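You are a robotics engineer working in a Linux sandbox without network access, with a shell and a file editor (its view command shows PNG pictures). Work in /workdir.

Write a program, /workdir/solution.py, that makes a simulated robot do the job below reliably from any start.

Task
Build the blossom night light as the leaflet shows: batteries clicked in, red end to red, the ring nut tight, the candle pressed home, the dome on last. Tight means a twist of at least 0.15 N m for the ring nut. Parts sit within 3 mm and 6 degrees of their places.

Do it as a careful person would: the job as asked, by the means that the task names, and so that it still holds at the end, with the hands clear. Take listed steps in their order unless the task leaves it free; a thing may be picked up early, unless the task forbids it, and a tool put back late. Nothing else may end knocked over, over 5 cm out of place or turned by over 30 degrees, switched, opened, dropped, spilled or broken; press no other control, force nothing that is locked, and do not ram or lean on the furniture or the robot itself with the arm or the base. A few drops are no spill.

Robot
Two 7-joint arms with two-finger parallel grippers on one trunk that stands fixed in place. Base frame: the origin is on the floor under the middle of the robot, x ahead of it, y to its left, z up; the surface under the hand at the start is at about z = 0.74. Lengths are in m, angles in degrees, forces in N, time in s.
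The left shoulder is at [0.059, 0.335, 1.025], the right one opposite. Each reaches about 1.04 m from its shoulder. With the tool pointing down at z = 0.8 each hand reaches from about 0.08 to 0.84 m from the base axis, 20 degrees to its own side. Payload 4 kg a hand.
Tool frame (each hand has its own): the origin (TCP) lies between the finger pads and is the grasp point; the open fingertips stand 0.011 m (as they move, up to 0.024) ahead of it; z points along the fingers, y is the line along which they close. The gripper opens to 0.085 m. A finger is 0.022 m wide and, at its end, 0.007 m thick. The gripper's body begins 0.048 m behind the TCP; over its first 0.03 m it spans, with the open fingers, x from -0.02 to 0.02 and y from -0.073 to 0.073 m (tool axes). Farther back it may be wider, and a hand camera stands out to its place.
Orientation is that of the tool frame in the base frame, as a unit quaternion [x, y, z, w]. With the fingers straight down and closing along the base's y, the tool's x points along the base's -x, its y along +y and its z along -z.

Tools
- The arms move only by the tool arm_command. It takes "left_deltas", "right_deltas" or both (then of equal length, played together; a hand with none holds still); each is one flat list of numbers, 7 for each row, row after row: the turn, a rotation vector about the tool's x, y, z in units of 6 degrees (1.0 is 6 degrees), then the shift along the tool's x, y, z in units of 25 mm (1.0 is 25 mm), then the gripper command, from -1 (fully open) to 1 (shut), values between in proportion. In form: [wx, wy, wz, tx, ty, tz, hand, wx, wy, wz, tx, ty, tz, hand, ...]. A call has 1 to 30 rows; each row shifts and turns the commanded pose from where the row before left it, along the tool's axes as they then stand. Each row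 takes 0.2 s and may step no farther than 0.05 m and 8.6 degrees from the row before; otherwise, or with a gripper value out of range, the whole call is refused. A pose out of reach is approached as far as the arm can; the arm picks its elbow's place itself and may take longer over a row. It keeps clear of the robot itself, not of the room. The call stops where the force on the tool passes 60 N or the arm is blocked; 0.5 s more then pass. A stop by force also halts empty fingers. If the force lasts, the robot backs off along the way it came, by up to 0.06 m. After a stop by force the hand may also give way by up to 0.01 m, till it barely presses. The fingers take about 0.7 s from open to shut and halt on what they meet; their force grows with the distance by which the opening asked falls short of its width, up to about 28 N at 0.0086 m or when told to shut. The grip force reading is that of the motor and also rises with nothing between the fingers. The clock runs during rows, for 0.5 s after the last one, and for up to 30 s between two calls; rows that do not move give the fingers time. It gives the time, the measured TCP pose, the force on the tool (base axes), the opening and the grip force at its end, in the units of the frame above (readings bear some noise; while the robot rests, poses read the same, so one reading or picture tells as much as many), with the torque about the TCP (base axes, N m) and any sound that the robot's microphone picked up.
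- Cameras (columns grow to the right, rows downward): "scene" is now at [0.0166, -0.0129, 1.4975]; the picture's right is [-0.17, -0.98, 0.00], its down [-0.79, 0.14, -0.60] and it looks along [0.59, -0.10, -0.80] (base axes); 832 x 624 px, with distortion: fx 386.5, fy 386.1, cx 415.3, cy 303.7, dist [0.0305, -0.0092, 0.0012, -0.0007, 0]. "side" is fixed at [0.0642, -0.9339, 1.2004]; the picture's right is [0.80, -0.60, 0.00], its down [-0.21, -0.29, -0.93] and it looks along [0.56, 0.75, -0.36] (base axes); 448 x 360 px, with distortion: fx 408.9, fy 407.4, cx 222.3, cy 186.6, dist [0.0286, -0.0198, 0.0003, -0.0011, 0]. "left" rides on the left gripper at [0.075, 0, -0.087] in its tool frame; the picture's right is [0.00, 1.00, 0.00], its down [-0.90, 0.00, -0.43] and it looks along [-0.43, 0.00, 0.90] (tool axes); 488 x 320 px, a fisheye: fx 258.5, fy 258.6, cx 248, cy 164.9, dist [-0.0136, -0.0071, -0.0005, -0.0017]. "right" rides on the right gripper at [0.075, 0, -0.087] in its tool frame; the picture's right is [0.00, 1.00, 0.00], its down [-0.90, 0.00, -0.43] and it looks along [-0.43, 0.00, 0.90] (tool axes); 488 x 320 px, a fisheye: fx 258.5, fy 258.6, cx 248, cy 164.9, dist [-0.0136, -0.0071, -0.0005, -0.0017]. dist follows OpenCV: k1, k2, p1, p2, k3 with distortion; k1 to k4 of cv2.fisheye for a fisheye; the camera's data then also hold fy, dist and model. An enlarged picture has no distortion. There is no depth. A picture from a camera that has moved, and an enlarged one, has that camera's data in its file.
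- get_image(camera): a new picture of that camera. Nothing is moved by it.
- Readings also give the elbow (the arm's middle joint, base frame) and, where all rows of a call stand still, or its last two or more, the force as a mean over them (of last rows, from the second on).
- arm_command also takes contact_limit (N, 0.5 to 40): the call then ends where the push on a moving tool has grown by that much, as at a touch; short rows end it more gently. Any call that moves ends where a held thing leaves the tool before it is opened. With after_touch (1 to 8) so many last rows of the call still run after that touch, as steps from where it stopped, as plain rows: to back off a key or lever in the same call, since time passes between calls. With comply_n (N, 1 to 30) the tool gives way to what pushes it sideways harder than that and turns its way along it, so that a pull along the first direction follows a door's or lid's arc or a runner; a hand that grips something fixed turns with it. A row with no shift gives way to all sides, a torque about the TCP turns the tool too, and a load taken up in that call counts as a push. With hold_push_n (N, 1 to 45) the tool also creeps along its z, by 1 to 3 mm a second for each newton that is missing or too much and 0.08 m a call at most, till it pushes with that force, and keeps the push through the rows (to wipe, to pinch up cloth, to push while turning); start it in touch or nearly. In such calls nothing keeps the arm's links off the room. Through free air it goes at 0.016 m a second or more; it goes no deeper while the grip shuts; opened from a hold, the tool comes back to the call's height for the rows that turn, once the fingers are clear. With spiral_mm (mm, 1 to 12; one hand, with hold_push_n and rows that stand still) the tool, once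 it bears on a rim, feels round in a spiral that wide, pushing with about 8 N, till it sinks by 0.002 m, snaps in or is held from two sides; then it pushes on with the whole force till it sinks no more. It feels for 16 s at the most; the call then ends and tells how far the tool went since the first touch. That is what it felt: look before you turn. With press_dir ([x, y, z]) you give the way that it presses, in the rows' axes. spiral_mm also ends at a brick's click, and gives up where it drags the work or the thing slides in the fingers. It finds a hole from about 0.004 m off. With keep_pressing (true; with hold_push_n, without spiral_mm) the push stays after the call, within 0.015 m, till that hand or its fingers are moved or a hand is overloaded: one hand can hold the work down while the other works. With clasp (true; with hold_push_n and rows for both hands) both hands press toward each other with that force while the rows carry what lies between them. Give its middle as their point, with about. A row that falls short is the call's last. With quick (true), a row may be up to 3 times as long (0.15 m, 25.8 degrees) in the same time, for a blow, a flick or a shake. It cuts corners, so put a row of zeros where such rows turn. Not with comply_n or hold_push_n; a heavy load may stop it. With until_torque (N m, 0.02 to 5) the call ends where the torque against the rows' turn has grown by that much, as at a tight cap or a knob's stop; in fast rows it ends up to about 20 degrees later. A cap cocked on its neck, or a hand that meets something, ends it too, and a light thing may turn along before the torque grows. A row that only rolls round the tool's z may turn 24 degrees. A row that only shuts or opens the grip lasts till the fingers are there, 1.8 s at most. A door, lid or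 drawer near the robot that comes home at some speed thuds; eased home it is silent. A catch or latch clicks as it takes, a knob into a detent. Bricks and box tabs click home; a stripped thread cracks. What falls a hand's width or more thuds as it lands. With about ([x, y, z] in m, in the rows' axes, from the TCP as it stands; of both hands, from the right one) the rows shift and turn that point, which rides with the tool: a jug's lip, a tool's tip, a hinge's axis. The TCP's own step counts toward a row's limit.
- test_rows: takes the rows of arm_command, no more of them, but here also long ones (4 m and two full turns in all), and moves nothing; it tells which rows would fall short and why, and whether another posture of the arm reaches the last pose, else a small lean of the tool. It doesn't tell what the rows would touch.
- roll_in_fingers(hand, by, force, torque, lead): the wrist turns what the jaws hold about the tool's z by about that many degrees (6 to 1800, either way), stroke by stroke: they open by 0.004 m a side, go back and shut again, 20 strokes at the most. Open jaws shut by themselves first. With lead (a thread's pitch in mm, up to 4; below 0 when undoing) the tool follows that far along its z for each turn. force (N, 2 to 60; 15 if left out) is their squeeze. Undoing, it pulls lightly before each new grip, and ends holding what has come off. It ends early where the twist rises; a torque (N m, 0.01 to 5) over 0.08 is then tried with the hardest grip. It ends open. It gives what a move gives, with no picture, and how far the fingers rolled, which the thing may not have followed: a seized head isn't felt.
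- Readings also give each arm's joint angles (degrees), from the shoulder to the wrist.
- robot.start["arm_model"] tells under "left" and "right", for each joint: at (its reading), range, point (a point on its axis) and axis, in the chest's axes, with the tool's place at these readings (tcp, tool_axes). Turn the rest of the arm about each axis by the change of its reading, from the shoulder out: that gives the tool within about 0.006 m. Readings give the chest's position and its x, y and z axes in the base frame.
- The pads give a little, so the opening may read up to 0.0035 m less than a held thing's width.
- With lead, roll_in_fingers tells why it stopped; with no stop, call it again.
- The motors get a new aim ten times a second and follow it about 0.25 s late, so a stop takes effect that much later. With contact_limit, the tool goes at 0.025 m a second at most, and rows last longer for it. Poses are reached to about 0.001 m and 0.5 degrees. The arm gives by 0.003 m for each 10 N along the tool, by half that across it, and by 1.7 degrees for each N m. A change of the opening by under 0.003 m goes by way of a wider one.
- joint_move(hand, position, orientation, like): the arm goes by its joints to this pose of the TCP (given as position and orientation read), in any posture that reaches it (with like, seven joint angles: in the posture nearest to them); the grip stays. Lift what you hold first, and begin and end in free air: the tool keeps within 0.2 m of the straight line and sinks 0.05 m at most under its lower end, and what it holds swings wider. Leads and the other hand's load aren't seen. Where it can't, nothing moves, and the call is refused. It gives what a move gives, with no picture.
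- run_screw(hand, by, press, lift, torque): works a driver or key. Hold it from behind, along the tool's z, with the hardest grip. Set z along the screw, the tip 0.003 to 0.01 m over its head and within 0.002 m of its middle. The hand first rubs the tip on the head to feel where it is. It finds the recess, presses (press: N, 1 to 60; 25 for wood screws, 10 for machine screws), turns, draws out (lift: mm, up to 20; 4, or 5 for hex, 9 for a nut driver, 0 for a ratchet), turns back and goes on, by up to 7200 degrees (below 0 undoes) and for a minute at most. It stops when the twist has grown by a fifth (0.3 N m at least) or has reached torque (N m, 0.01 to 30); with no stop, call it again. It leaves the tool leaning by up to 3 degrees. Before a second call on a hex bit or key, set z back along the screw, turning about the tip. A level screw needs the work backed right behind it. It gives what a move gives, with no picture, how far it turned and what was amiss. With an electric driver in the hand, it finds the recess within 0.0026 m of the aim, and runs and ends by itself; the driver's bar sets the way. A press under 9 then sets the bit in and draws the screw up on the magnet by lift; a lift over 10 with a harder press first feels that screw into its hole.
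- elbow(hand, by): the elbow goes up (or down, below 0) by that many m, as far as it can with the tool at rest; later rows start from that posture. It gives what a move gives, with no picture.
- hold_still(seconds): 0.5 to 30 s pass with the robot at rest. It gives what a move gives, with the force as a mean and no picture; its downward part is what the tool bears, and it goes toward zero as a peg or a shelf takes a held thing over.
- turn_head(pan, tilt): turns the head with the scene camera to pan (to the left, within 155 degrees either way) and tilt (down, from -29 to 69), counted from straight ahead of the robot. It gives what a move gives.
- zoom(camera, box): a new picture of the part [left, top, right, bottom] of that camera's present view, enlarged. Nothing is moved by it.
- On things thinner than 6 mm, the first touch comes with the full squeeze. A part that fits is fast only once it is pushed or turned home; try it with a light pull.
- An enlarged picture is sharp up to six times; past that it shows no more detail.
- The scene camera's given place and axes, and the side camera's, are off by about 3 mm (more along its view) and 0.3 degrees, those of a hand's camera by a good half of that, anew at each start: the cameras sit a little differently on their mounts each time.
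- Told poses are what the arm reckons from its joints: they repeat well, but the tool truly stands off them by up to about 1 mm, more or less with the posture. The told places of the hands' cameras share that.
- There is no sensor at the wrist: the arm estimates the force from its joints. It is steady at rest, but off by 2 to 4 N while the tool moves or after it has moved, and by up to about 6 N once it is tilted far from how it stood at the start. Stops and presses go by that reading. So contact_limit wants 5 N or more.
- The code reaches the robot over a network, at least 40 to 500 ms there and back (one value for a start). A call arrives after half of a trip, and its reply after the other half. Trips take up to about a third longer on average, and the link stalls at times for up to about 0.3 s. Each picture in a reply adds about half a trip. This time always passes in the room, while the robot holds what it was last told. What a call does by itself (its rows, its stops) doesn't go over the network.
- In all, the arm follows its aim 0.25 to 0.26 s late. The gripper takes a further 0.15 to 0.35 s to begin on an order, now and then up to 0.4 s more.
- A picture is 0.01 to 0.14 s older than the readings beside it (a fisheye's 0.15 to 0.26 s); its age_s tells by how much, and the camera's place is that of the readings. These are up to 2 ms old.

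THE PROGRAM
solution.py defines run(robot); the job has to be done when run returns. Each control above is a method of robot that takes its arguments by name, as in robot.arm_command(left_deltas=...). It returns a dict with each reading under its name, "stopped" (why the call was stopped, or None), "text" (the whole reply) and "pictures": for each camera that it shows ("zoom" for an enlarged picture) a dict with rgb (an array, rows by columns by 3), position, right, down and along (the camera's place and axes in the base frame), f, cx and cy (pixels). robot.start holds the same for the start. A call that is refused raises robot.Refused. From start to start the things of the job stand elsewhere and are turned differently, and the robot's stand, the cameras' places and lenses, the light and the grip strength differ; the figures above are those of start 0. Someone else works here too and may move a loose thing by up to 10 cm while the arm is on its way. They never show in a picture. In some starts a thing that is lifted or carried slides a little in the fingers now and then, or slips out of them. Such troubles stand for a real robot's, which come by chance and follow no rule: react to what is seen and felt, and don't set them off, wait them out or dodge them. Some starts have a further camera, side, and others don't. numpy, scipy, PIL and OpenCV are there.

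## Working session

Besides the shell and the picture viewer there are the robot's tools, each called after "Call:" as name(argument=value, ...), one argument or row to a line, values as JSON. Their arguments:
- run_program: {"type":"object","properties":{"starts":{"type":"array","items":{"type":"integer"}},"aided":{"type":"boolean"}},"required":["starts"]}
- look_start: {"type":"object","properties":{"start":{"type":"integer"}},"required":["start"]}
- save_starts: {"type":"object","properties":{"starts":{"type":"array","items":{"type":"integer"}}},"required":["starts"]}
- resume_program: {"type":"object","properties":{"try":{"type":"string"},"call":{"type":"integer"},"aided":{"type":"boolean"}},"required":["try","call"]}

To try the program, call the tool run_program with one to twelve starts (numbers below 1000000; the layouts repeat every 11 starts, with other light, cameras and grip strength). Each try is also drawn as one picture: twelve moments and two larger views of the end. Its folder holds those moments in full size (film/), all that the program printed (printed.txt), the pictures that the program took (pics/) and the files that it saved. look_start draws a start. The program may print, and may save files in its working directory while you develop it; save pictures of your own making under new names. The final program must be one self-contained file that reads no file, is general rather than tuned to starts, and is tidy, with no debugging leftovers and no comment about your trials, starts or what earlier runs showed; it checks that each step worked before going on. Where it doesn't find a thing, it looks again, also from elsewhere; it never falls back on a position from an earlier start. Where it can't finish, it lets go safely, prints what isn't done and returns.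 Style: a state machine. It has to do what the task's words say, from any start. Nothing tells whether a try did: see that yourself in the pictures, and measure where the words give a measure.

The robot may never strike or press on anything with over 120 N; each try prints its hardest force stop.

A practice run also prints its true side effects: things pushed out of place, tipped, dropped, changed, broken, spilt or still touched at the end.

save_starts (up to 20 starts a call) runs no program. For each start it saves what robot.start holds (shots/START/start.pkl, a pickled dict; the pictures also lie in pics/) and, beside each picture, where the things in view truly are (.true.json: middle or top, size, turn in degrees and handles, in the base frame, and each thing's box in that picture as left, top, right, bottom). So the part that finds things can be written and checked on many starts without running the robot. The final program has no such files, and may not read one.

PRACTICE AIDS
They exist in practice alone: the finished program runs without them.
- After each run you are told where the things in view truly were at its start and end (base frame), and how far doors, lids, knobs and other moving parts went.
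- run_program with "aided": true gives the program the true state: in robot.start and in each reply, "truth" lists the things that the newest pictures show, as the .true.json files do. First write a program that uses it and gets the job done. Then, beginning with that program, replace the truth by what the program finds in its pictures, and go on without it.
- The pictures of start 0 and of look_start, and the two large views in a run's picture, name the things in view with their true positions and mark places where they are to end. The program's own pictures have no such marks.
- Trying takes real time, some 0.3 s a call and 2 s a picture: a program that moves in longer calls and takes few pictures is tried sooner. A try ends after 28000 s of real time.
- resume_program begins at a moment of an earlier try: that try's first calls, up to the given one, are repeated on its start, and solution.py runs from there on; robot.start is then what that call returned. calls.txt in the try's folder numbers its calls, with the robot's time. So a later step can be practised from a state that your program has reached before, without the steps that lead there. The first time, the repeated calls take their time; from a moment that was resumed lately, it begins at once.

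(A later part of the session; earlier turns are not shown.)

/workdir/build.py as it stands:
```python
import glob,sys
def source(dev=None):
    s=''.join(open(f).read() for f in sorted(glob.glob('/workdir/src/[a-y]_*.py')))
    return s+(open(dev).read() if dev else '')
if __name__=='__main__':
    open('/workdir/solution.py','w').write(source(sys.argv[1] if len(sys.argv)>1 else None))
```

```bash
cd /workdir; cat src/i_job.py
```

```text
# ----------------------------------------------------------------------------------------------------- the job

NUT_START, NUT_SEAT, THREAD_PITCH = 56.5 * MM, 52 * MM, 1.5 * MM
CANDLE_SEAT = 52.5 * MM
# Where a pick's tip is tried round the aim (mm): toward the hand's camera and sideways.
PROBES = ((0, 0), (2, 0), (-2, 0), (0, 2), (0, -2), (4, 0), (-4, 0))


class State(enum.Enum):
    PREPARE = 'finding the parts'
    BATTERIES = 'clicking in the batteries'
    DECK = 'setting the deck on the base'
    NUT = 'setting the ring nut on the post'
    TIGHTEN = 'tightening the ring nut'
    CANDLE = 'pressing the candle home'
    LEAVES = 'planting the leaves'
    BLOSSOMS = 'planting the blossoms'
    INSPECT = 'checking the picks'
    DOME = 'setting the dome on'
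    DONE = 'done'


class Job(Bench):
    """The steps of the leaflet, one state each."""

    MAX_HITCHES = 8

    def __init__(self, robot):
        super().__init__(robot)
        self.screwed = 0.0
        self.plan = None
        self.setbacks = 0

    def run(self):
        steps = {
            State.PREPARE: self.prepare, State.BATTERIES: self.fit_battery, State.DECK: self.fit_deck,
            State.NUT: self.fit_nut, State.TIGHTEN: self.tighten, State.CANDLE: self.fit_candle,
            State.LEAVES: self.fit_leaf, State.BLOSSOMS: self.fit_blossom, State.INSPECT: self.inspect,
            State.DOME: self.fit_dome,
        }
        state, hitches, troubled = State.PREPARE, dict.fromkeys(State, 0), False
        while state is not State.DONE and hitches[state] <= self.MAX_HITCHES:
            try:
                if troubled:
                    self.recover()
                state, troubled = steps[state](), False
            except (Hitch, self.robot.Refused) as hitch:
                print(f'While {state.value}: {hitch}')
                hitches[state] += 1
                troubled = True
        self.finish()
        states = list(State)
        undone = [left.value for left in states[states.index(state):-1]]
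        print('Not done: ' + ', '.join(undone) + '.' if undone else 'The night light is built.')

    def recover(self):
        """Gets the hands clear and looks at the table again. A part that keeps failing is laid down for a new grip."""
        for arm in self.arms:
            self.withdraw(arm)
        self.survey()
        self.setbacks += 1
        for arm in self.arms:
            if arm.held and self.setbacks > 1:
                self.lay_down(arm)
                self.survey()

    def finish(self):
        for arm in self.arms:
            try:
                self.withdraw(arm)
                if arm.held:
                    self.lay_down(arm)
                self.park(arm)
            except (Hitch, self.robot.Refused) as hitch:
                print(f'While clearing the {arm.name} hand: {hitch}')

    @staticmethod
    def withdraw(arm):
        if not arm.held and arm.asked < arm.opening - 2 * MM:
            arm.release()
        if arm.pose.p[2] < 0.93:
            arm.lift(0.06)

    def lay_down(self, arm):
        """Sets what a hand holds on a free spot of the table."""
        part = arm.pose @ arm.held.pose
        lowest = np.vstack(pieces_of(arm.held.kind, part))[:, 2].min()
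        spots = self.free_spots(0.1 if arm.held.kind in ('deck', 'dome') else 0.06) or self.free_spots(0.04)
        for spot in sorted(spots, key=lambda spot: norm(spot - vec(0.5, 0.15 * arm.side, TABLE))):
            facing = heading(spot - arm.shoulder) - heading(arm.pose.R[:, 0])
            tool = arm.pose.turned(turn(Z, facing), part.p) + level(spot - part.p, TABLE - lowest)
            if standing_cost(arm, tool, (arm.opening + 7 * MM,), Z * 0.04, self.room()) is not None:
                self.go(arm, tool + Z * 0.04)
                self.lower(arm, tool, 0.015, past=3 * MM)
                self.let_go(arm)
                return
        raise Hitch(f'there is no room to lay the {arm.held.kind} down')

    # ---- getting a part to where it goes

    def free_spots(self, radius):
        room, disc = self.room(), lathe((2, radius / MM - 25), (2, radius / MM / 3))
        return [spot for spot in self.bare_spots(radius, 0.03) if room.clearance(spot + disc) > 25 * MM]

    def stops(self, thing):
        """Places where a part can wait for a better grip or for the other hand, the most promising first."""
        owner = self.nearest_arm(self.lamp.p)
        places = []
        if thing.kind in PICKS and 'rack' in self.boards:
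            rack = self.boards['rack']
            for hole in RACK_HOLES:
                if all(norm(flat(other.middle - rack(hole))) > 0.045 for other in self.loose if other is not thing):
                    places.append(Place('rack', Pose(hole - Z * PICK_DEPTH), True, 52))
        places.sort(key=lambda place: norm(self.frames[place.frame](place.pose.p) - owner.shoulder))
        if thing.lying or thing.kind == 'nut':
            resting = turn(Z, heading(thing.pose.axis)) @ turn(Y, MARKS[thing.kind].lean) @ Z
            rotation = turn(Z, -heading(resting)) @ swing(thing.pose.axis, resting) @ thing.pose.R
            corners = np.vstack(pieces_of(thing.kind, Pose(np.zeros(3), rotation)))
            centred = Pose(-level((corners.min(0) + corners.max(0)) / 2, corners[:, 2].min()), rotation)
            chosen = []
            for spot in sorted(self.free_spots(0.065) or self.free_spots(0.045), key=lambda p: norm(p - X * 0.45)):
                if len(chosen) < 3 and all(norm(spot - other) > 0.08 for other in chosen):
                    chosen.append(spot)
            places += [Place('room', upright(spot, yaw) @ centred, not thing.lying, 60)
                       for spot in chosen for yaw in ((180, 0, 90, 270) if thing.lying else (0,))]
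        return places

    def plan_for(self, thing, places, arms, stay=None):
        """The best way to get a part to one of the places, or else to a stop from which it can get there."""
        room = self.room(without=thing)

        def best(part, goals, hands, near=None):
            floor = support_height(part.middle, {k: p for k, p in self.fixtures.items() if k != part.kind})
            return next(iter(plans(part, goals, hands, self.frames, room, floor, near)), None)

        direct = best(thing, places, arms, stay)
        if direct or thing.kind in ('deck', 'dome'):
            return direct
        fallback = None
        for stop in self.stops(thing):
            first = best(thing, [stop], arms, stay)
            waiting = Thing(thing.kind, self.frames[stop.frame] @ stop.pose)
            if first and norm(waiting.middle - thing.middle) > 0.02:
                if best(waiting, places, self.arms):
                    return first
                fallback = fallback or first
        return fallback

    def bring(self, places_by_kind):
        """Gets a part into a hand that can set it at one of the places for its kind. Returns the plan for that."""
        for _ in range(5):
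            if not any(arm.held for arm in self.arms):
                self.take(places_by_kind)
            if self.plan.place.frame == 'lamp':
                return self.plan
            self.rest_at_stop(self.plan)
        raise Hitch('the part does not get to the lamp')

    def take(self, places_by_kind):
        if not any(thing.kind in places_by_kind for thing in self.loose):
            self.survey()
        if not any(thing.kind in places_by_kind for thing in self.loose):
            self.search(list(places_by_kind))
        owner = self.nearest_arm(self.lamp.p)
        for thing in sorted((t for t in self.loose if t.kind in places_by_kind),
                            key=lambda t: norm(t.middle - owner.shoulder) + t.lying * (t.kind in PICKS)):
            places = places_by_kind[thing.kind]
            plan = self.plan_for(thing, places, self.arms)
            for _ in range(2 if plan else 0):
                arm = plan.arm
                arm.asked = 0.085
                self.measure(arm, thing, plan.take + Z * 0.035 + plan.take.axis * -0.025)
                plan = self.plan_for(thing, places, [arm], plan.take) or self.plan_for(thing, places, self.arms)
                if plan is None or plan.arm is arm:
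                    break
            if plan:
                return self.grip(thing, plan)
        raise Hitch('no hand can get at the part')

    def grip(self, thing, plan):
        arm, grasp = plan.arm, plan.grasp
        arm.asked = grasp.opening
        self.go(arm, plan.take + jaws_up(plan.take) * 0.035, without=thing)
        if arm.move(plan.take, contact_limit=8) and norm(arm.pose.p - plan.take.p) > 2 * MM:
            raise Hitch(f'the hand met something on its way down to the {thing.kind}')
        arm.grip(0)
        if not -5 * MM < arm.opening - grasp.width < 3.5 * MM:
            raise Hitch(f'the fingers did not close on the {thing.kind}')
        self.loose.remove(thing)
        arm.held, self.plan, self.setbacks = grasp, plan, 0
        if thing.kind in PICKS and not thing.lying:
            grasp.pose = arm.pose.inverse() @ thing.pose
        else:
            grasp.pose = grasp.pose + (plan.take.p[2] - arm.pose.p[2]) * (Z @ arm.pose.R)
        self.watch_load(arm, 'gripped')
        arm.lift(0.045)

    def put_pose(self, plan):
        """The tool pose that sets the part, as it now sits in the fingers, at its place."""
        frame, held = self.frames[plan.place.frame], plan.arm.held.pose
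        goal, rotation = frame @ plan.place.pose, (frame @ plan.put).R
        if plan.grasp.kind == 'deck':
            rotation = goal.R @ held.R.T
        rotation = swing(rotation @ held.axis, goal.axis) @ rotation
        return Pose(goal.p - rotation @ held.p, rotation)

    def approach(self, plan, height, since='carried'):
        """Carries the part over its place and measures both there. Returns the tool pose that sets it down."""
        arm, place, large = plan.arm, plan.place, plan.grasp.kind in ('deck', 'dome')
        if large:
            self.glance_at_lamp()
        self.go(arm, self.put_pose(plan) + Z * height)
        if place.frame == 'lamp':
            self.watch_lamp(arm, 0 if large else 10)
        elif place.frame == 'rack':
            self.watch_rack(arm, self.boards['rack'](place.pose.p))
        view = self.watch_load(arm, since)
        tool = self.put_pose(plan)
        if view and plan.grasp.kind in PICKS and place.frame != 'room':
            hole = self.frames[place.frame](place.pose.p) + Z * PICK_DEPTH
            for pixel in hole_pixels(view, [hole])[1]:
                offset = view.at_height(pixel, hole[2]) - hole
                tool += offset * (norm(offset) < 5 * MM)
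        return tool

    @staticmethod
    def lower(arm, tool, clear, limit=6, past=0.0, step=0.004):
        """Comes down to a tool pose from a height over it, stopping at a touch. Returns the height that is left."""
        arm.sounds = ''
        if arm.move(tool + Z * clear, contact_limit=10) and not arm.is_at(tool + Z * clear, 2 * MM, 2):
            raise Hitch(f'the {arm.held.kind} met something on its way down')
        arm.move(tool + -Z * past, step, contact_limit=limit)
        return arm.pose.p[2] - tool.p[2]

    @staticmethod
    def press_home(arm, pushes):
        """Presses harder and harder until the part snaps in. Returns whether it did."""
        for force, spiral in pushes:
            if 'snap' not in arm.sounds:
                arm.press(force, spiral)
        return 'snap' in arm.sounds

    @staticmethod
    def let_go(arm, rise=0.05):
        part = arm.pose @ arm.held.pose
        arm.release()
        arm.lift(rise)
        return part

    def rest_at_stop(self, plan):
        if plan.place.frame == 'rack':
            part = self.plant(plan)
        else:
            if self.lower(plan.arm, self.approach(plan, 0.03), 0.008, past=MM) > 6 * MM:
                raise Hitch('something is in the way on the table')
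            part = self.let_go(plan.arm)
        self.loose.append(Thing(plan.grasp.kind, part))

    def probe(self, arm, tool):
        """Lowers a pick into its hole, trying round the aim where it meets the surface. Returns whether it is in."""
        forward = unit(flat(tool.R[:, 0]))
        for along, beside in PROBES:
            aim = tool + (forward * along + cross(Z, forward) * beside) * MM
            left = self.lower(arm, aim, PICK_DEPTH + 4 * MM, limit=5, past=2 * MM, step=1.5 * MM)
            if 2 * MM < left < 6.5 * MM:
                arm.move(aim + -Z * 2 * MM, 1.5 * MM, contact_limit=6)
            if arm.pose.p[2] - tool.p[2] < 3 * MM:
                return True
            arm.shift(Z * (tool.p[2] + PICK_DEPTH + 4 * MM - arm.pose.p[2]))
        return False

    def plant(self, plan):
        """Sticks a pick into its hole and lets go. Returns the pick's pose."""
        arm = plan.arm
        for since in ('carried', 'pushed', 'pushed'):
            if self.probe(arm, self.approach(plan, 0.04, since)) and self.watch_load(arm, 'pushed'):
                part, goal = arm.pose @ arm.held.pose, self.frames[plan.place.frame] @ plan.place.pose
                if part.tilt < 12 and norm(part.p - goal.p) < 7 * MM:
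                    self.let_go(arm)
                    return goal.turned(turn(Z, part.yaw - goal.yaw))
            arm.lift(0.025)
        raise Hitch(f'the {plan.grasp.kind} pick does not find its hole')

    def sits(self, view, thing, within=4 * MM):
        """Whether a picture shows a fitted part in its place."""
        pose = self.lamp @ thing.pose
        others = [piece for other in self.built if other.kind in PICKS + ('candle',)
                  and norm(other.pose.p - pose.p) > 5 * MM for piece in hull_of(other.kind, other.pose)]
        seen, score = fit([Match(thing.kind, view, pose, hidden=others)], pose, resting_freedoms(thing.kind, pose))
        return score > 0.35 and norm(seen.p - pose.p) < within

    # ---- the states

    def prepare(self):
        self.calibrate()
        return State.BATTERIES

    def fit_battery(self):
        places = [Place('lamp', Pose(holder, turn(X, -90)), False, 21, slot=('battery', i))
                  for i, holder in enumerate(HOLDERS) if ('battery', i) not in self.fitted]
        if not places:
            return State.DECK
        plan = self.bring({'battery': places})
        arm = plan.arm
        for _ in range(3):
            tool = self.approach(plan, 0.06)
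            left = self.lower(arm, tool, 0.016, limit=14, past=8 * MM)
            if self.press_home(arm, ((16, 0), (24, 0), (32, 0)) if left < 6 * MM else ()):
                self.let_go(arm, 0.07)
                self.fitted[plan.place.slot] = Thing('battery', plan.place.pose)
                self.watch_lamp(arm)
                return State.BATTERIES
            arm.lift(0.04)
        raise Hitch('the battery does not click in')

    def fit_deck(self):
        place = Place('lamp', Pose(Z * RIM_TOP), False, 9, drop=0.05)
        plan = self.bring({'deck': [place]})
        arm = plan.arm
        tool = self.approach(plan, 0.05)
        left = self.lower(arm, tool, 0.04, past=2 * MM)
        if left > 0.025:
            arm.press(10, spiral=4)
        for angle in (3, -6, 9, -12):
            if 2.5 * MM < arm.pose.p[2] - tool.p[2] < 0.025:
                arm.shift(Z * 5 * MM)
                arm.move(arm.pose.turned(turn(Z, angle), self.lamp.p))
                arm.shift(Z * (tool.p[2] - 2 * MM - arm.pose.p[2]), 0.004, contact_limit=6)
        if arm.pose.p[2] - tool.p[2] > 2.5 * MM:
            raise Hitch('the deck does not go down')
        self.let_go(arm, 0.08)
        self.fitted['deck'] = Thing('deck', place.pose)
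        self.watch_lamp(arm)
        return State.NUT

    def fit_nut(self):
        plan = self.bring({'nut': [Place('lamp', Pose(Z * NUT_START), True, 1)]})
        arm = plan.arm
        tool = self.approach(plan, 0.04)
        if self.lower(arm, tool, 0.013, past=MM) > 4 * MM:
            arm.press(10, spiral=3)
        if arm.pose.p[2] - tool.p[2] > 4 * MM:
            raise Hitch('the ring nut does not go over the post')
        arm.release(14 * MM)
        self.fitted['nut'] = Thing('nut', Pose(Z * NUT_SEAT))
        return State.TIGHTEN

    def tighten(self):
        """Screws the nut down. It is tight when the whole lamp, pressed to the table, starts to turn with it, which
        takes about twice the twist that is asked for."""
        arm = self.plan.arm
        width, stroke = GRIPS['nut'][1] * MM, 300
        arm.asked = width + 14 * MM
        if norm(flat(arm.pose.p - self.lamp.p)) > 0.01 or arm.pose.p[2] > TABLE + 0.1:
            self.go(arm, self.viewpoint(arm, self.lamp.p, 0.14))
        self.watch_lamp(arm)
        while self.screwed < 2200:
            height = max(NUT_START - THREAD_PITCH * self.screwed / 360, NUT_SEAT) + 3 * MM + tip(width)
            arm.move(Pose(self.lamp.p + Z * height, tool_rotation(heading(arm.pose.R[:, 0]))))
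            arm.command(arm.rolling(arm.pose, -30 * round((arm.roll + stroke / 2) / 30)) or [arm.pose])
            arm.grip(0)
            if abs(arm.opening - width) > 3 * MM:
                raise Hitch('the fingers did not close on the ring nut')
            arm.shift(-Z * 1.5 * MM)
            yaw, turned = self.lamp.yaw, 0
            while turned < stroke:
                step = min(stroke - turned, max(15, 720 - self.screwed))
                arm.command(arm.rolling(arm.pose, step, advance=THREAD_PITCH * step / 360))
                turned, self.screwed = turned + step, self.screwed + step
                self.watch_lamp(arm, 20)
                if wrap(yaw - self.lamp.yaw) > 8:
                    arm.release(14 * MM)
                    arm.lift(0.06)
                    return State.CANDLE
            arm.release(14 * MM)
        raise Hitch('the ring nut does not get tight')

    def fit_candle(self):
        place = Place('lamp', Pose(Z * CANDLE_SEAT), True, 48)
        plan = self.bring({'candle': [place]})
        arm = plan.arm
        tool = self.approach(plan, 0.04)
        self.lower(arm, tool, 0.017, past=3 * MM)
        if not self.press_home(arm, ((15, 3), (20, 0), (26, 0))):
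            raise Hitch('the candle does not snap home')
        self.let_go(arm, 0.07)
        self.fitted['candle'] = Thing('candle', place.pose)
        return State.LEAVES

    def fit_pick(self, kinds):
        """Plants one more pick of these kinds. Returns False when their holes are all filled."""
        places = {}
        for i, (hole, kind) in enumerate(zip(DECK_HOLES, DECK_PATTERN)):
            if kind in kinds and ('pick', i) not in self.fitted:
                place = Place('lamp', Pose(hole + Z * (RIM_TOP - PICK_DEPTH)), True, 17, slot=('pick', i))
                places.setdefault(kind, []).append(place)
        if places:
            plan = self.bring(places)
            pose = self.plant(plan)
            self.fitted[plan.place.slot] = thing = Thing(plan.grasp.kind, self.lamp.inverse() @ pose)
            if not self.sits(self.watch_lamp(plan.arm), thing):
                del self.fitted[plan.place.slot]
                raise Hitch(f'the {thing.kind} pick does not stand in its hole')
        return bool(places)

    def fit_leaf(self):
        return State.LEAVES if self.fit_pick(('leaf',)) else State.BLOSSOMS

    def fit_blossom(self):
        return State.BLOSSOMS if self.fit_pick(('pink', 'yellow')) else State.INSPECT

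    def inspect(self):
        doubtful = [slot for slot, thing in self.fitted.items() if thing.kind in PICKS]
        if len(doubtful) < len(DECK_HOLES):
            return State.LEAVES
        arm = self.plan.arm
        arm.asked = 0.085
        for angle in (0, 100, -100):
            self.go(arm, self.viewpoint(arm, self.lamp.p, 0.2, heading(self.lamp.p - arm.shoulder) + angle))
            view = self.watch_lamp(arm)
            doubtful = [slot for slot in doubtful if not self.sits(view, self.fitted[slot])]
            if not doubtful:
                return State.DOME
        for slot in doubtful:
            del self.fitted[slot]
        raise Hitch('not every pick stands in its hole')

    def fit_dome(self):
        place = Place('lamp', Pose(Z * RIM_TOP), True, 33, drop=0.125)
        plan = self.bring({'dome': [place]})
        tool = self.approach(plan, 0.125)
        if self.lower(plan.arm, tool, 0.1, limit=5, past=4 * MM) > 4 * MM:
            plan.arm.lift(0.125)
            raise Hitch('the dome does not go down')
        self.let_go(plan.arm, 0.06)
        self.fitted['dome'] = Thing('dome', place.pose)
        return State.DONE


def run(robot):
    Job(robot).run()
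```

```bash
cd /workdir; python3 build.py ov.py; python3 -c "import ast;ast.parse(open('solution.py').read())"; cat lg.sh pl.sh; ls runs | tail; cat t_show.py
```

```text
#!/bin/bash
# lg.sh run from to [width]
grep -v -e ' pic ' -e '^    fit' runs/$1/log.txt | sed -e 's/  */ /g' -e 's/ F\[[^]]*\] j7 [^ ]* *$//' | awk -v a="$2" -v b="$3" '/^ #/{n=substr($1,2)+0} n>=a&&n<=b' | cut -c1-${4:-190}
#!/bin/bash
# pl.sh run from to : compact
./lg.sh $1 $2 $3 400 | grep -E '^(===|!!!|plan|NO|measure|load|sits|lamp)|cont|hold|heard|stopped' | sed -E -e 's/stopped in row ([0-9]+) \([a-z]+ hand\): /S\1 /' -e 's/the force on the tool changed.*/touch/' -e 's/STOP/S/' -e 's/^lamp 0s base \[[^]]*\] (y[^ ]*) t0.0 h0 (ERR[^]]*\]) true (y[^ ]*) t0 \|( deck.* (ERR[^]]*\]) true (y[^ ]*).*)?/lamp \1 \2 \3 \6/' -e 's/ j7 [^ ]*//' -e 's/^load (True|False) ([a-z]*) \[[^]]*\] y[^ ]* (t[^ ]*) h[^ ]* (ERR \[[^]]*\]) true y[^ ]*/load \1 \2 \3/' -e 's/^load True/load/' -e 's/it sank and bears again, or is held from two sides/sank/' | cut -c1-${4:-150}
012_start2
013_start2
014_start1
014_start3
014_start6
014_start7
015_start1
015_start3
015_start6
015_start8
from cases import *
"""t_show.py out cols size run:call ... : draws true base + held part"""
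ims=[];run=None;allc={}
for a in sys.argv[4:]:
    if ':' in a: run,a=a.split(':')
    if run not in allc: allc[run]={c.call:c for c in cases(run)}
    c=allc[run][int(a)]; v=c.view; im=bgr(v)
    if os.environ.get('D'):
        b=c.bench()
        draw(im,v,v.hidden,(255,0,0))
        if 'deck' in b.fitted: draw(im,v,pieces_of('deck marks',b.lamp+Z*RIM_TOP))
        else: draw(im,v,pieces_of('base',b.lamp)+pieces_of('rim',b.lamp))
    ims.append(label(im,c.tag))
sheet(ims,int(sys.argv[2]),int(sys.argv[3]),sys.argv[1])
```

Call:
run_program(
  starts=[12,14,17,19],
  aided=true,
)

```text
start 12: the program ran to its end; ended at 746 s after 500 calls; force stops 0; side effects: none; picture: runs/016_start12/film.png
truly, at the start (base frame, m): lamp base middle [0.582, -0.044, 0.772], turned -88.0 degrees; deck middle [0.47, -0.293, 0.751], turned 163.0 degrees; leaf pick middle [0.773, 0.285, 0.762], turned 170.0 degrees; blossom pick middle [0.616, 0.1, 0.774], turned 43.0 degrees; leaf pick middle [0.719, 0.045, 0.762], turned -7.0 degrees; blossom pick middle [0.438, 0.367, 0.766], turned 118.0 degrees; leaf pick middle [0.723, -0.134, 0.762], turned 28.0 degrees; blossom pick middle [0.827, 0.226, 0.766], turned 166.0 degrees; leaf pick middle [0.684, 0.227, 0.77], turned -90.0 degrees; blossom pick middle [0.627, 0.4, 0.766], turned 102.0 degrees; dome middle [0.694, -0.363, 0.817], turned -84.0 degrees; battery middle [0.406, 0.07, 0.747], turned -144.0 degrees; battery middle [0.379, 0.283, 0.747], turned -5.0 degrees; ring nut middle [0.515, 0.173, 0.751], turned -29.0 degrees; electric candle middle [0.515, 0.285, 0.791], turned 90.0 degrees; cell rest middle [0.515, 0.195, 0.75], turned -90.0 degrees
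truly, at the end (base frame, m): lamp base middle [0.584, -0.039, 0.772], turned -103.0 degrees; deck middle [0.585, -0.039, 0.781], turned -103.0 degrees; leaf pick middle [0.532, -0.026, 0.792], turned 125.0 degrees; blossom pick middle [0.558, 0.003, 0.796], turned 147.0 degrees; leaf pick middle [0.572, -0.091, 0.792], turned -30.0 degrees; blossom pick middle [0.541, -0.065, 0.796], turned 50.0 degrees; leaf pick middle [0.597, 0.013, 0.792], turned 51.0 degrees; blossom pick middle [0.611, -0.082, 0.796], turned -131.0 degrees; leaf pick middle [0.638, -0.052, 0.792], turned -74.0 degrees; blossom pick middle [0.438, -0.081, 0.751], turned 134.0 degrees; dome middle [0.694, -0.363, 0.817], turned -84.0 degrees; battery middle [0.592, -0.004, 0.761], turned -103.0 degrees; battery middle [0.576, -0.074, 0.761], turned -103.0 degrees; ring nut middle [0.584, -0.039, 0.797], turned -58.0 degrees; electric candle middle [0.585, -0.04, 0.836], turned 76.0 degrees
While planting the blossoms: the yellow left the fingers
While planting the blossoms: the pink pick does not find its hole
While planting the blossoms: the fingers did not close on the yellow
Not done: planting the blossoms, checking the picks, setting the dome on.
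robot time 746 calls 500 pics 157

start 14: the program ran to its end; ended at 736 s after 439 calls; force stops 0; side effects: light blossom is still touched; picture: runs/016_start14/film.png
truly, at the start (base frame, m): lamp base middle [0.644, -0.201, 0.772], turned -86.0 degrees; deck middle [0.524, -0.431, 0.751], turned 63.0 degrees; leaf pick middle [0.748, 0.24, 0.762], turned 59.0 degrees; blossom pick middle [0.677, 0.215, 0.766], turned 166.0 degrees; leaf pick middle [0.83, 0.06, 0.762], turned -18.0 degrees; blossom pick middle [0.403, 0.129, 0.766], turned -173.0 degrees; leaf pick middle [0.496, -0.142, 0.762], turned -4.0 degrees; blossom pick middle [0.717, -0.344, 0.766], turned -33.0 degrees; leaf pick middle [0.424, -0.1, 0.762], turned 97.0 degrees; blossom pick middle [0.437, -0.215, 0.766], turned -79.0 degrees; dome middle [0.745, -0.475, 0.817], turned -90.0 degrees; battery middle [0.783, -0.005, 0.747], turned -163.0 degrees; battery middle [0.625, 0.243, 0.747], turned 3.0 degrees; ring nut middle [0.559, 0.207, 0.745], turned -130.0 degrees; electric candle middle [0.565, 0.135, 0.791], turned 90.0 degrees; cell rest middle [0.565, 0.045, 0.75], turned -90.0 degrees
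truly, at the end (base frame, m): lamp base middle [0.648, -0.199, 0.772], turned -97.0 degrees; deck middle [0.649, -0.199, 0.781], turned -98.0 degrees; leaf pick middle [0.595, -0.191, 0.792], turned 21.0 degrees; blossom pick middle [0.673, 0.111, 0.84], turned 161.0 degrees; leaf pick middle [0.703, -0.206, 0.792], turned 114.0 degrees; blossom pick middle [0.608, -0.229, 0.796], turned 82.0 degrees; leaf pick middle [0.641, -0.252, 0.792], turned -27.0 degrees; blossom pick middle [0.619, -0.158, 0.796], turned -62.0 degrees; leaf pick middle [0.656, -0.146, 0.792], turned 67.0 degrees; blossom pick middle [0.689, -0.168, 0.796], turned -139.0 degrees; dome middle [0.745, -0.475, 0.817], turned -90.0 degrees; battery middle [0.653, -0.163, 0.762], turned -97.0 degrees; battery middle [0.644, -0.234, 0.761], turned -98.0 degrees; ring nut middle [0.648, -0.199, 0.797], turned 143.0 degrees; electric candle middle [0.647, -0.198, 0.836], turned 60.0 degrees; pick rack middle [0.693, 0.03, 0.749], turned -92.0 degrees
While setting the ring nut on the post: the nut is not where it was
While setting the ring nut on the post: the nut is not where it was
While planting the leaves: the fingers did not close on the leaf
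While planting the blossoms: the left arm did not get where it was sent (out of reach)
While planting the blossoms: the left arm did not get where it was sent (out of reach)
While planting the blossoms: the left hand could not rise
While clearing the left hand: the left hand could not rise
Not done: planting the blossoms, checking the picks, setting the dome on.
robot time 736 calls 439 pics 173

start 17: the program ran to its end; ended at 83 s after 44 calls; force stops 0; side effects: none; picture: runs/016_start17/film.png
truly, at the start (base frame, m): lamp base middle [0.617, -0.096, 0.772], turned -91.0 degrees; deck middle [0.537, -0.389, 0.751], turned -72.0 degrees; leaf pick middle [0.638, 0.211, 0.762], turned -135.0 degrees; blossom pick middle [0.767, 0.294, 0.766], turned 146.0 degrees; leaf pick middle [0.481, -0.057, 0.762], turned 13.0 degrees; blossom pick middle [0.751, -0.018, 0.766], turned -31.0 degrees; leaf pick middle [0.777, 0.163, 0.762], turned -85.0 degrees; blossom pick middle [0.843, 0.17, 0.766], turned 39.0 degrees; leaf pick middle [0.695, -0.231, 0.762], turned -49.0 degrees; blossom pick middle [0.423, 0.117, 0.766], turned 147.0 degrees; dome middle [0.737, -0.364, 0.817], turned -87.0 degrees; battery middle [0.54, 0.037, 0.753], turned 64.0 degrees; battery middle [0.584, 0.327, 0.747], turned 105.0 degrees; ring nut middle [0.475, 0.297, 0.745], turned 153.0 degrees; electric candle middle [0.559, 0.226, 0.791], turned 90.0 degrees; cell rest middle [0.559, 0.136, 0.75], turned -90.0 degrees
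truly, at the end (base frame, m): lamp base middle [0.617, -0.096, 0.772], turned -91.0 degrees; deck middle [0.537, -0.389, 0.751], turned -72.0 degrees; leaf pick middle [0.638, 0.211, 0.762], turned -135.0 degrees; blossom pick middle [0.767, 0.294, 0.766], turned 146.0 degrees; leaf pick middle [0.481, -0.057, 0.762], turned 13.0 degrees; blossom pick middle [0.751, -0.018, 0.766], turned -31.0 degrees; leaf pick middle [0.777, 0.163, 0.762], turned -85.0 degrees; blossom pick middle [0.843, 0.17, 0.766], turned 39.0 degrees; leaf pick middle [0.695, -0.231, 0.762], turned -49.0 degrees; blossom pick middle [0.423, 0.117, 0.766], turned 147.0 degrees; dome middle [0.737, -0.364, 0.817], turned -87.0 degrees; battery middle [0.54, 0.037, 0.753], turned 64.0 degrees; battery middle [0.584, 0.327, 0.747], turned 105.0 degrees; ring nut middle [0.475, 0.297, 0.745], turned 153.0 degrees; electric candle middle [0.559, 0.226, 0.791], turned 90.0 degrees
While finding the parts: the left arm did not get where it was sent (out of reach)
While finding the parts: the left arm did not get where it was sent (out of reach)
While finding the parts: the left arm did not get where it was sent (out of reach)
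Not done: finding the parts, clicking in the batteries, setting the deck on the base, setting the ring nut on the post, tightening the ring nut, pressing the candle home, planting the leaves, planting the blossoms, checking the picks, setting the dome on.
robot time 83 calls 44 pics 33

start 19: the program ran to its end; ended at 376 s after 183 calls; force stops 0; side effects: none; picture: runs/016_start19/film.png
truly, at the start (base frame, m): lamp base middle [0.625, -0.1, 0.772], turned -90.0 degrees; deck middle [0.507, -0.336, 0.751], turned -159.0 degrees; leaf pick middle [0.664, 0.359, 0.762], turned 38.0 degrees; blossom pick middle [0.753, 0.244, 0.766], turned -20.0 degrees; leaf pick middle [0.451, -0.093, 0.762], turned 19.0 degrees; blossom pick middle [0.761, -0.037, 0.766], turned 28.0 degrees; leaf pick middle [0.716, -0.23, 0.762], turned -89.0 degrees; blossom pick middle [0.665, 0.051, 0.774], turned -87.0 degrees; leaf pick middle [0.559, 0.322, 0.762], turned -58.0 degrees; blossom pick middle [0.424, 0.191, 0.766], turned -105.0 degrees; dome middle [0.736, -0.376, 0.817], turned -90.0 degrees; battery middle [0.476, 0.299, 0.747], turned 130.0 degrees; battery middle [0.489, 0.086, 0.747], turned -50.0 degrees; ring nut middle [0.816, 0.171, 0.745], turned 171.0 degrees; electric candle middle [0.567, 0.221, 0.791], turned 89.0 degrees; cell rest middle [0.566, 0.131, 0.75], turned -91.0 degrees
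truly, at the end (base frame, m): lamp base middle [0.632, -0.074, 0.772], turned -91.0 degrees; deck middle [0.507, -0.336, 0.751], turned -159.0 degrees; leaf pick middle [0.664, 0.359, 0.762], turned 38.0 degrees; blossom pick middle [0.753, 0.244, 0.766], turned -20.0 degrees; leaf pick middle [0.451, -0.093, 0.762], turned 19.0 degrees; blossom pick middle [0.761, -0.037, 0.766], turned 28.0 degrees; leaf pick middle [0.716, -0.23, 0.762], turned -89.0 degrees; blossom pick middle [0.665, 0.051, 0.774], turned -87.0 degrees; leaf pick middle [0.559, 0.322, 0.762], turned -58.0 degrees; blossom pick middle [0.424, 0.191, 0.766], turned -105.0 degrees; dome middle [0.736, -0.376, 0.817], turned -90.0 degrees; battery middle [0.36, 0.125, 0.747], turned -123.0 degrees; battery middle [0.631, -0.11, 0.761], turned -92.0 degrees; ring nut middle [0.816, 0.171, 0.745], turned 171.0 degrees; electric candle middle [0.567, 0.221, 0.791], turned 89.0 degrees
While clicking in the batteries: the battery does not click in
While clicking in the batteries: the battery does not click in
While clicking in the batteries: the battery does not click in
Not done: clicking in the batteries, setting the deck on the base, setting the ring nut on the post, tightening the ring nut, pressing the candle home, planting the leaves, planting the blossoms, checking the picks, setting the dome on.
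robot time 376 calls 183 pics 67
```

```bash
cd /workdir; ./lg.sh 016_start17 0 20 | head -50; echo; grep -n '===\|!!!' runs/016_start19/log.txt
```

```text
=== prepare at 0s call 0
 #1 1s r0 [453.3 -79.3 1061.1] f180 l0 op85.1 F[0 -1 0] j7 140/133 pan-3 tilt53 
 #3 7s l17 [269.2 600.7 1049.9] f40 l0 op85.1
 #4 12s r20 [269.1 -599.8 1049.5] f-40 l0 op85.1
survey 5s boards {'rack': ('[699.0 147.3 740.0]', 89.8), 'rest': ('[558.6 138.1 740.0]', 90.9), 'leaflet': ('[823.7 -98.8 740.0]', 0.1)} 
 deck [536.7 -382.6 751.0] y-72.0 t0.0 h0 ERR [-0.3 6.4 0.0] true y-72 t0 s1.00 
 dome [736.0 -357.9 817.5] y0.0 t0.0 h0 ERR [-1.0 6.1 0.5] true y-87 t0 s1.00 
 pink [763.0 294.3 765.5] y0.0 t0.0 h0 ERR [-4.0 0.3 -0.5] true y146 t0 s0.92 
 pink [838.4 171.5 765.5] y0.0 t0.0 h0 ERR [-4.6 1.5 -0.5] true y39 t0 s0.90 
 leaf [480.8 -54.1 762.0] y12.4 t0.0 h0 ERR [-0.2 2.9 0.0] true y13 t0 s0.90 
 yellow [422.2 118.6 765.5] y0.0 t0.0 h0 ERR [-0.8 1.6 -0.5] true y147 t0 s0.86 
 leaf [693.4 -225.4 762.0] y70.4 t0.0 h0 ERR [-1.6 5.6 0.0] true y-49 t0 s0.85 
 yellow [747.0 -14.8 765.5] y0.0 t0.0 h0 ERR [-4.0 3.2 -0.5] true y-31 t0 s0.83 
 battery [584.9 327.6 747.0] y-164.8 t90.0 h-165 ERR [0.9 0.6 0.0] true y105 t0 s0.82 
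 nut [474.8 297.2 745.5] y0.0 t0.0 h0 ERR [-0.2 0.2 0.5] true y153 t0 s0.81 
 candle [559.6 227.5 790.5] y0.0 t0.0 h0 ERR [0.6 1.5 -0.5] true y90 t0 s0.79 
 leaf [773.5 164.3 762.0] y34.6 t0.0 h0 ERR [-3.5 1.3 0.0] true y-85 t0 s0.78 
 battery [541.1 38.0 753.0] y155.5 t90.0 h155 ERR [1.1 1.0 0.0] true y64 t0 s0.78 
 leaf [635.5 211.7 762.0] y-11.0 t0.0 h0 ERR [-2.5 0.7 0.0] true y-135 t0 s0.75 
 base [616.7 -92.3 772.0] y-90.2 t0.0 h0 ERR [-0.3 3.7 0.0] true y-91 t0 s1.00
 #11 26s l24 [659.9 178.4 1051.0] f-60 l1 op85.1
!!! Hitch('the left arm did not get where it was sent (out of reach)')
=== recover at 26s call 11
 #12 30s l13 [270.2 598.6 1051.3] f40 l0 op85.1
survey 5s boards {'rack': ('[698.7 147.2 740.0]', 90.2), 'rest': ('[558.6 137.9 740.0]', 90.3), 'leaflet': ('[823.6 -98.5 740.0]', 0.1)} 
 deck [536.7 -382.5 751.0] y-72.0 t0.0 h0 ERR [-0.3 6.5 0.0] true y-72 t0 s1.00 
 dome [735.8 -357.8 817.5] y0.0 t0.0 h0 ERR [-1.2 6.2 0.5] true y-87 t0 s1.00 
 pink [763.0 294.3 765.5] y0.0 t0.0 h0 ERR [-4.0 0.3 -0.5] true y146 t0 s0.92 
 pink [838.6 171.6 765.5] y0.0 t0.0 h0 ERR [-4.4 1.6 -0.5] true y39 t0 s0.91 
 leaf [480.8 -54.0 762.0] y11.7 t0.0 h0 ERR [-0.2 3.0 0.0] true y13 t0 s0.90 
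 yellow [422.1 118.6 765.5] y0.0 t0.0 h0 ERR [-0.9 1.6 -0.5] true y147 t0 s0.86 
 leaf [693.6 -225.6 762.0] y72.7 t0.0 h0 ERR [-1.4 5.4 0.0] true y-49 t0 s0.85 
 yellow [747.1 -14.8 765.5] y0.0 t0.0 h0 ERR [-3.9 3.2 -0.5] true y-31 t0 s0.83 
 battery [584.8 327.5 747.0] y-164.9 t90.0 h-165 ERR [0.8 0.5 0.0] true y105 t0 s0.82 
 nut [474.8 297.4 745.5] y0.0 t0.0 h0 ERR [-0.2 0.4 0.5] true y153 t0 s0.81 
 candle [559.5 227.4 790.5] y0.0 t0.0 h0 ERR [0.5 1.4 -0.5] true y90 t0 s0.78 
 leaf [773.5 164.2 762.0] y36.5 t0.0 h0 ERR [-3.5 1.2 0.0] true y-85 t0 s0.78 
 battery [541.1 38.1 753.0] y154.4 t90.0 h154 ERR [1.1 1.1 0.0] true y64 t0 s0.78 
 leaf [635.5 211.8 762.0] y-11.0 t0.0 h0 ERR [-2.5 0.8 0.0] true y-135 t0 s0.75 
 base [616.6 -92.3 772.0] y-90.3 t0.0 h0 ERR [-0.4 3.7 0.0] true y-91 t0 s1.00
=== prepare at 30s call 18
 #19 40s r0 [269.1 -599.5 1049.5] f-40 l0 op85.1 F[-1 -0 -2] j7 19/-6 pan-3 tilt53 
survey 5s boards {'rack': ('[698.8 147.3 740.0]', 89.9), 'rest': ('[558.6 138.1 740.0]', 90.8), 'leaflet': ('[823.7 -98.8 740.0]', 0.1)} 
 deck [536.7 -382.5 751.0] y-72.0 t0.0 h0 ERR [-0.3 6.5 0.0] true y-72 t0 s1.00 
 dome [735.9 -357.9 817.5] y0.0 t0.0 h0 ERR [-1.1 6.1 0.5] true y-87 t0 s1.00 
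 pink [763.1 294.5 765.5] y0.0 t0.0 h0 ERR [-3.9 0.5 -0.5] true y146 t0 s0.92 
 leaf [480.8 -54.0 762.0] y12.0 t0.0 h0 ERR [-0.2 3.0 0.0] true y13 t0 s0.91 
 pink [838.7 171.6 765.5] y0.0 t0.0 h0 ERR [-4.3 1.6 -0.5] true y39 t0 s0.91 
 yellow [422.0 118.6 765.5] y0.0 t0.0 h0 ERR [-1.0 1.6 -0.5] true y147 t0 s0.86 
 leaf [693.4 -225.4 762.0] y69.9 t0.0 h0 ERR [-1.6 5.6 0.0] true y-49 t0 s0.85 

1:=== prepare at 0s call 0
81:=== fit_battery at 58s call 32
115:=== fit_battery at 99s call 50
176:!!! Hitch('the battery does not click in')
177:=== recover at 169s call 84
201:=== fit_battery at 179s call 93
242:!!! Hitch('the battery does not click in')
243:=== recover at 236s call 118
294:=== fit_battery at 275s call 139
358:!!! Hitch('the battery does not click in')
359:=== finish at 358s call 176
```

```bash
cd /workdir; ./lg.sh 016_start19 0 125 170 | grep -v '^ [a-z]* \[' 
```

```text
=== prepare at 0s call 0
 #1 1s r0 [435.5 -147.6 1064.9] f180 l0 op85.3 F[-0 0 -0] j7 142/138 pan-3 tilt53 
 #3 7s l19 [269.6 600.3 1048.9] f40 l0 op85.3
 #4 13s r19 [269.7 -600.4 1050.5] f-40 l0 op85.3
survey 5s boards {'rack': ('[691.9 149.9 740.0]', 92.8), 'rest': ('[562.8 131.2 740.0]', 88.9), 'leaflet': ('[818.3 -97.9 740.0]', -0.2)} 
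 #11 27s l24 [690.8 148.4 890.8] f-127 l0 op85.3
 #13 30s l6 [691.9 150.2 889.9] f-16 l0 op85.3
 #15 33s l6 [692.1 148.9 890.1] f93 l0 op85.3
calib left [-0.8 1.5 -3.5] [-0.01 0.17 0.05] [7, 7, 7] place [693.6 149.5 740.0] 92.4 balance [0.94262713 1. 0.98202986]
 #17 40s l21 [270.8 602.4 1050.3] f40 l0 op85.3
 #18 40s l1 [270.9 600.2 1050.3] f40 l0 op85.3
 #19 45s r17 [502.6 -336.0 888.8] f-110 l0 op85.3
 #21 48s r6 [502.7 -334.9 890.4] f0 l0 op85.3
 #23 51s r6 [503.0 -334.8 890.4] f110 l1 op85.3
calib right [-1.7 -0.6 -2.1] [-0.05 -0.06 0.00] [5, 8, 7] place [506.8 -336.3 740.0] -159.2 balance [0.93345267 1. 0.9746261 ]
 #25 57s r20 [268.3 -598.5 1051.1] f-40 l1 op85.3
 #26 58s r1 [270.6 -599.2 1049.6] f-40 l1 op85.3
calib scene [-1.8 -3.4 0.4] [-0.05 0.11 -0.21] [4, 5, 8] place [0.0 0.0 0.0] 0.0 balance [0.94881195 1. 0.9682555 ]
survey 5s boards {'rack': ('[694.1 150.1 740.0]', 93.1), 'rest': ('[565.3 131.3 740.0]', 89.2), 'leaflet': ('[821.8 -97.3 740.0]', 0.1)} 
=== fit_battery at 58s call 32
plan battery [487 87 747] t90 right c2.8 w14 take f38 l0 -> lamp ('battery', 1) f0 l12 1s
 #33 73s r27 [485.6 87.7 829.6] f108 l0 op85.3
 #34 74s r1 [487.4 86.2 827.0] f108 l0 op85.3
 #36 76s r4 [486.8 87.1 827.7] f38 l0 op85.3
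measure 0s battery [488.3 85.7 747.0] y39.0 t90.0 h39 ERR [-0.7 -0.3 0.0] true y-50 t61
plan battery [488 86 747] t90 right c3.1 w14 take f39 l0 -> lamp ('battery', 1) f0 l12 0s
 #38 80s r4 [487.8 85.8 801.6] f39 l0 op28.4
 #39 82s r2 [488.4 85.7 767.2] f39 l0 op28.4 F[-0 -1 2] j7 5/-21 cont8 
 #40 84s r1 [488.4 85.8 767.5] f39 l0 op14.4
load True battery [488.4 85.8 747.0] y19.6 t89.9 h39 ERR [0.4 -1.2 0.0] true y-50 t59 in [-0.0 -0.0 20.5] [57.3 0.0] TRUEin [0.4 -1.2 20.5]
 #42 86s r5 [488.9 85.8 813.1] f39 l0 op14.4
 #43 90s r13 [625.9 -139.4 839.9] f0 l12 op14.0
lamp 0s base [625.4 -99.4 772.0] y-90.4 t0.0 h0 ERR [0.4 0.6 0.0] true y-90 t0 | 
load True battery [625.8 -135.0 820.8] y80.8 t88.2 h-0 ERR [-1.2 -0.0 -0.2] true y-89 t47 in [-0.0 -0.4 19.6] [57.3 -0.0] TRUEin [1.2 -0.5 19.4]
 #46 93s r3 [625.9 -139.1 797.3] f0 l12 op14.0 F[1 -1 1] j7 7/-21 cont10 
 #47 96s r7 [625.3 -140.7 780.2] f-0 l12 op14.0 F[-0 -1 2] j7 7/-21 cont14 heard: snap
 #48 97s r1 [625.7 -140.5 780.6] f-0 l12 op20.5
 #49 99s r6 [625.4 -140.5 850.7] f-0 l12 op20.9
lamp 0s base [625.7 -100.1 772.0] y-90.0 t0.0 h0 ERR [0.7 -0.1 0.0] true y-90 t0 | 
=== fit_battery at 99s call 50
plan battery [476 301 747] t90 left c3.0 w14 take f-139 l0 -> lamp ('battery', 0) f0 l12 0s
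 #51 106s r22 [269.8 -600.1 1050.9] f-40 l0 op20.9
 #52 111s l20 [476.5 301.7 826.1] f-68 l0 op85.3
 #54 113s l4 [476.4 299.9 827.6] f-139 l0 op85.3
measure 0s battery [475.9 300.5 747.0] y-139.9 t90.0 h-140 ERR [-0.1 1.5 0.0] true y130 t0
plan battery [476 301 747] t90 left c2.9 w14 take f-140 l0 -> lamp ('battery', 0) f0 l12 0s
 #56 116s l4 [475.8 300.6 802.0] f-140 l0 op28.1
 #57 118s l2 [475.1 300.5 767.0] f-140 l0 op28.1 F[0 1 0] j7 101/101 cont8 
 #58 119s l1 [475.2 300.5 767.4] f-140 l0 op14.0
load True battery [476.4 301.2 747.0] y-81.0 t89.9 h-140 ERR [1.4 1.2 0.0] true y130 t1 in [-1.4 -0.2 20.4] [57.3 -0.2] TRUEin [0.5 -0.2 20.4]
 #60 122s l5 [475.1 300.8 812.9] f-140 l0 op14.0
 #61 126s l19 [629.0 -59.8 841.1] f-0 l12 op14.0
lamp 0s base [624.4 -98.2 772.0] y-90.7 t0.0 h0 ERR [-0.6 1.8 0.0] true y-90 t0 | 
load True battery [627.7 -63.9 821.1] y-89.5 t89.9 h-0 ERR [-2.3 0.1 0.1] true y-90 t11 in [-1.4 -0.2 20.4] [57.3 -0.2] TRUEin [1.0 -0.1 20.5]
 #64 130s l3 [626.0 -58.0 797.1] f-0 l12 op14.0 F[0 0 1] j7 -17/-36 cont10 
 #65 133s l7 [626.0 -59.3 783.8] f-1 l12 op14.0 F[1 0 -2] j7 -16/-36 cont14 stopped in row 7 (left hand): the force on the tool changed by as much as was asked; the comma
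 #66 135s l8 [626.5 -59.3 782.6] f-1 l12 op14.0 F[-5 3 15] j7 -16/-35 hold16 
 #67 138s l8 [626.8 -59.9 779.6] f-1 l12 op14.0 F[-9 4 24] j7 -16/-35 hold24 
 #68 140s l8 [626.7 -59.9 779.5] f-1 l12 op14.0 F[-11 6 31] j7 -16/-35 hold32 
 #69 142s l5 [626.1 -57.3 795.1] f-1 l11 op14.0
 #70 144s l4 [625.9 -58.5 841.5] f-1 l13 op14.0
lamp 0s base [625.8 -89.6 772.0] y-90.3 t0.0 h0 ERR [-1.2 1.4 0.0] true y-90 t0 | 
load True battery [624.2 -62.4 823.8] y-69.2 t85.2 h0 ERR [-1.8 -0.4 -1.2] true y-91 t13 in [-1.7 -0.0 18.1] [57.1 -0.2] TRUEin [0.2 -0.2 16.9]
 #73 148s l3 [628.9 -49.5 793.6] f-2 l13 op14.0 F[-0 2 0] j7 -17/-32 cont10 
 #74 150s l6 [628.8 -51.5 780.2] f-1 l13 op14.0 F[-3 1 1] j7 -18/-32 cont14 stopped in row 6 (left hand): the force on the tool changed by as much as was asked; the comma
 #75 153s l8 [628.8 -51.5 780.1] f-1 l13 op14.0 F[-8 5 16] j7 -17/-32 hold16 
 #76 155s l8 [628.8 -51.5 779.9] f-1 l13 op14.0 F[-12 8 24] j7 -18/-32 hold24 
 #77 157s l8 [628.8 -51.6 779.8] f-1 l13 op14.0 F[-16 10 32] j7 -18/-32 hold32 
 #78 159s l5 [630.7 -50.3 798.0] f-1 l13 op14.0
 #79 161s l4 [628.6 -50.1 838.3] f-2 l13 op14.0
lamp 0s base [628.5 -84.4 772.0] y-91.0 t0.0 h0 ERR [-0.5 1.6 0.0] true y-91 t0 | 
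load True battery [625.2 -53.6 820.0] y-86.5 t89.2 h-0 ERR [-2.8 0.4 -1.0] true y-90 t11 in [-1.7 -0.5 18.8] [57.0 -0.2] TRUEin [1.0 0.1 17.7]
 #82 165s l3 [633.2 -44.2 794.2] f-2 l13 op14.0 F[-1 2 -1] j7 -18/-30 cont10 
 #83 167s l6 [633.2 -45.3 785.8] f-3 l13 op14.0 F[-0 0 -2] j7 -17/-30 cont14 stopped in row 6 (left hand): the force on the tool changed by as much as was asked; the comm
 #84 169s l5 [633.4 -45.2 825.6] f-3 l13 op14.0
!!! Hitch('the battery does not click in')
=== recover at 169s call 84
 #85 171s l5 [633.1 -45.6 885.2] f-3 l13 op14.0
 #86 178s l29 [270.7 600.1 1052.6] f40 l0 op14.0
 #87 179s l1 [269.8 600.1 1050.0] f40 l0 op14.0
survey 5s boards {'rack': ('[694.1 150.3 740.0]', 93.1), 'rest': ('[565.5 131.6 740.0]', 89.1), 'leaflet': ('[821.7 -97.2 740.0]', 0.0)} 
=== fit_battery at 179s call 93
 #94 193s l30 [630.8 -44.6 863.4] f-2 l14 op14.0
 #95 194s l1 [634.2 -46.5 839.5] f-2 l14 op14.0
lamp 0s base [627.8 -84.2 772.0] y-91.8 t0.0 h0 ERR [-1.2 1.8 0.0] true y-91 t0 | 
load True battery [630.0 -49.7 823.5] y-64.6 t84.1 h1 ERR [-3.0 0.3 -1.5] true y-90 t14 in [-2.3 -0.3 16.7] [55.9 -0.3] TRUEin [0.5 0.3 15.0]
 #98 198s l3 [634.9 -45.4 792.8] f-5 l17 op14.0 F[-1 1 1] j7 -19/-26 cont10 
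 #99 200s l7 [636.3 -46.5 786.2] f-5 l17 op14.0 F[-0 -0 0] j7 -19/-26 cont14 stopped in row 6 (left hand): the force on the tool changed by as much as was asked; the comm
 #100 202s l5 [635.5 -45.9 826.2] f-5 l17 op14.0
 #101 204s l3 [635.1 -46.0 836.3] f-5 l17 op14.0
lamp 0s base [628.6 -84.9 772.0] y-91.0 t0.0 h0 ERR [-0.4 1.1 0.0] true y-91 t0 | 
load True battery [628.9 -48.6 821.0] y-80.7 t87.6 h-2 ERR [-3.1 0.4 -1.0] true y-92 t11 in [-2.6 -0.4 16.5] [55.4 -0.3] TRUEin [0.3 0.1 14.9]
 #104 207s l3 [635.9 -45.2 793.0] f-4 l19 op14.0 F[-2 2 0] j7 -22/-26 cont10 
 #105 210s l7 [634.6 -46.5 781.5] f-4 l19 op14.0 F[-2 1 1] j7 -23/-26 cont14 stopped in row 7 (left hand): the force on the tool changed by as much as was asked; the comm
 #106 212s l8 [634.5 -46.5 781.2] f-4 l19 op14.0 F[-9 5 16] j7 -23/-26 hold16 
 #107 214s l8 [634.5 -46.5 781.1] f-4 l19 op14.0 F[-11 7 24] j7 -23/-26 hold24 
 #108 217s l8 [634.5 -46.5 781.0] f-4 l19 op14.0 F[-14 9 32] j7 -23/-26 hold32 
 #109 219s l5 [626.5 -41.8 796.2] f-4 l19 op14.0
 #110 220s l4 [622.6 -39.9 838.2] f-4 l19 op14.0
lamp 0s base [627.9 -84.3 772.0] y-90.6 t0.0 h0 ERR [-0.1 1.7 0.0] true y-91 t0 | 
load True battery [615.9 -42.4 822.2] y-88.7 t89.5 h-1 ERR [-3.1 0.6 -0.8] true y-91 t11 in [-2.4 -0.8 17.3] [55.3 -0.3] TRUEin [0.5 -0.1 15.9]
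 #113 224s l3 [634.7 -45.5 792.0] f-4 l20 op14.0 F[-1 2 -0] j7 -23/-26 cont10 
 #114 226s l6 [633.6 -45.7 781.3] f-4 l19 op14.0 F[-4 -0 1] j7 -22/-26 cont14 stopped in row 6 (left hand): the force on the tool changed by as much as was asked; the com
 #115 229s l8 [633.7 -45.8 781.0] f-4 l19 op14.0 F[-11 4 15] j7 -22/-26 hold16 
 #116 231s l8 [633.7 -45.8 780.9] f-4 l19 op14.0 F[-14 6 23] j7 -22/-26 hold24 
 #117 234s l8 [633.8 -46.1 781.0] f-4 l19 op14.0 F[-17 9 32] j7 -22/-26 hold32 
 #118 236s l5 [627.1 -41.0 797.1] f-4 l19 op14.0
!!! Hitch('the battery does not click in')
=== recover at 236s call 118
 #119 238s l6 [616.7 -37.8 858.2] f-4 l19 op14.0
 #120 245s l30 [268.8 598.5 1049.7] f40 l0 op14.0
survey 5s boards {'rack': ('[694.1 150.1 740.0]', 93.0), 'rest': ('[565.3 131.1 740.0]', 89.1), 'leaflet': ('[821.7 -97.2 740.0]', 0.0)} 
```

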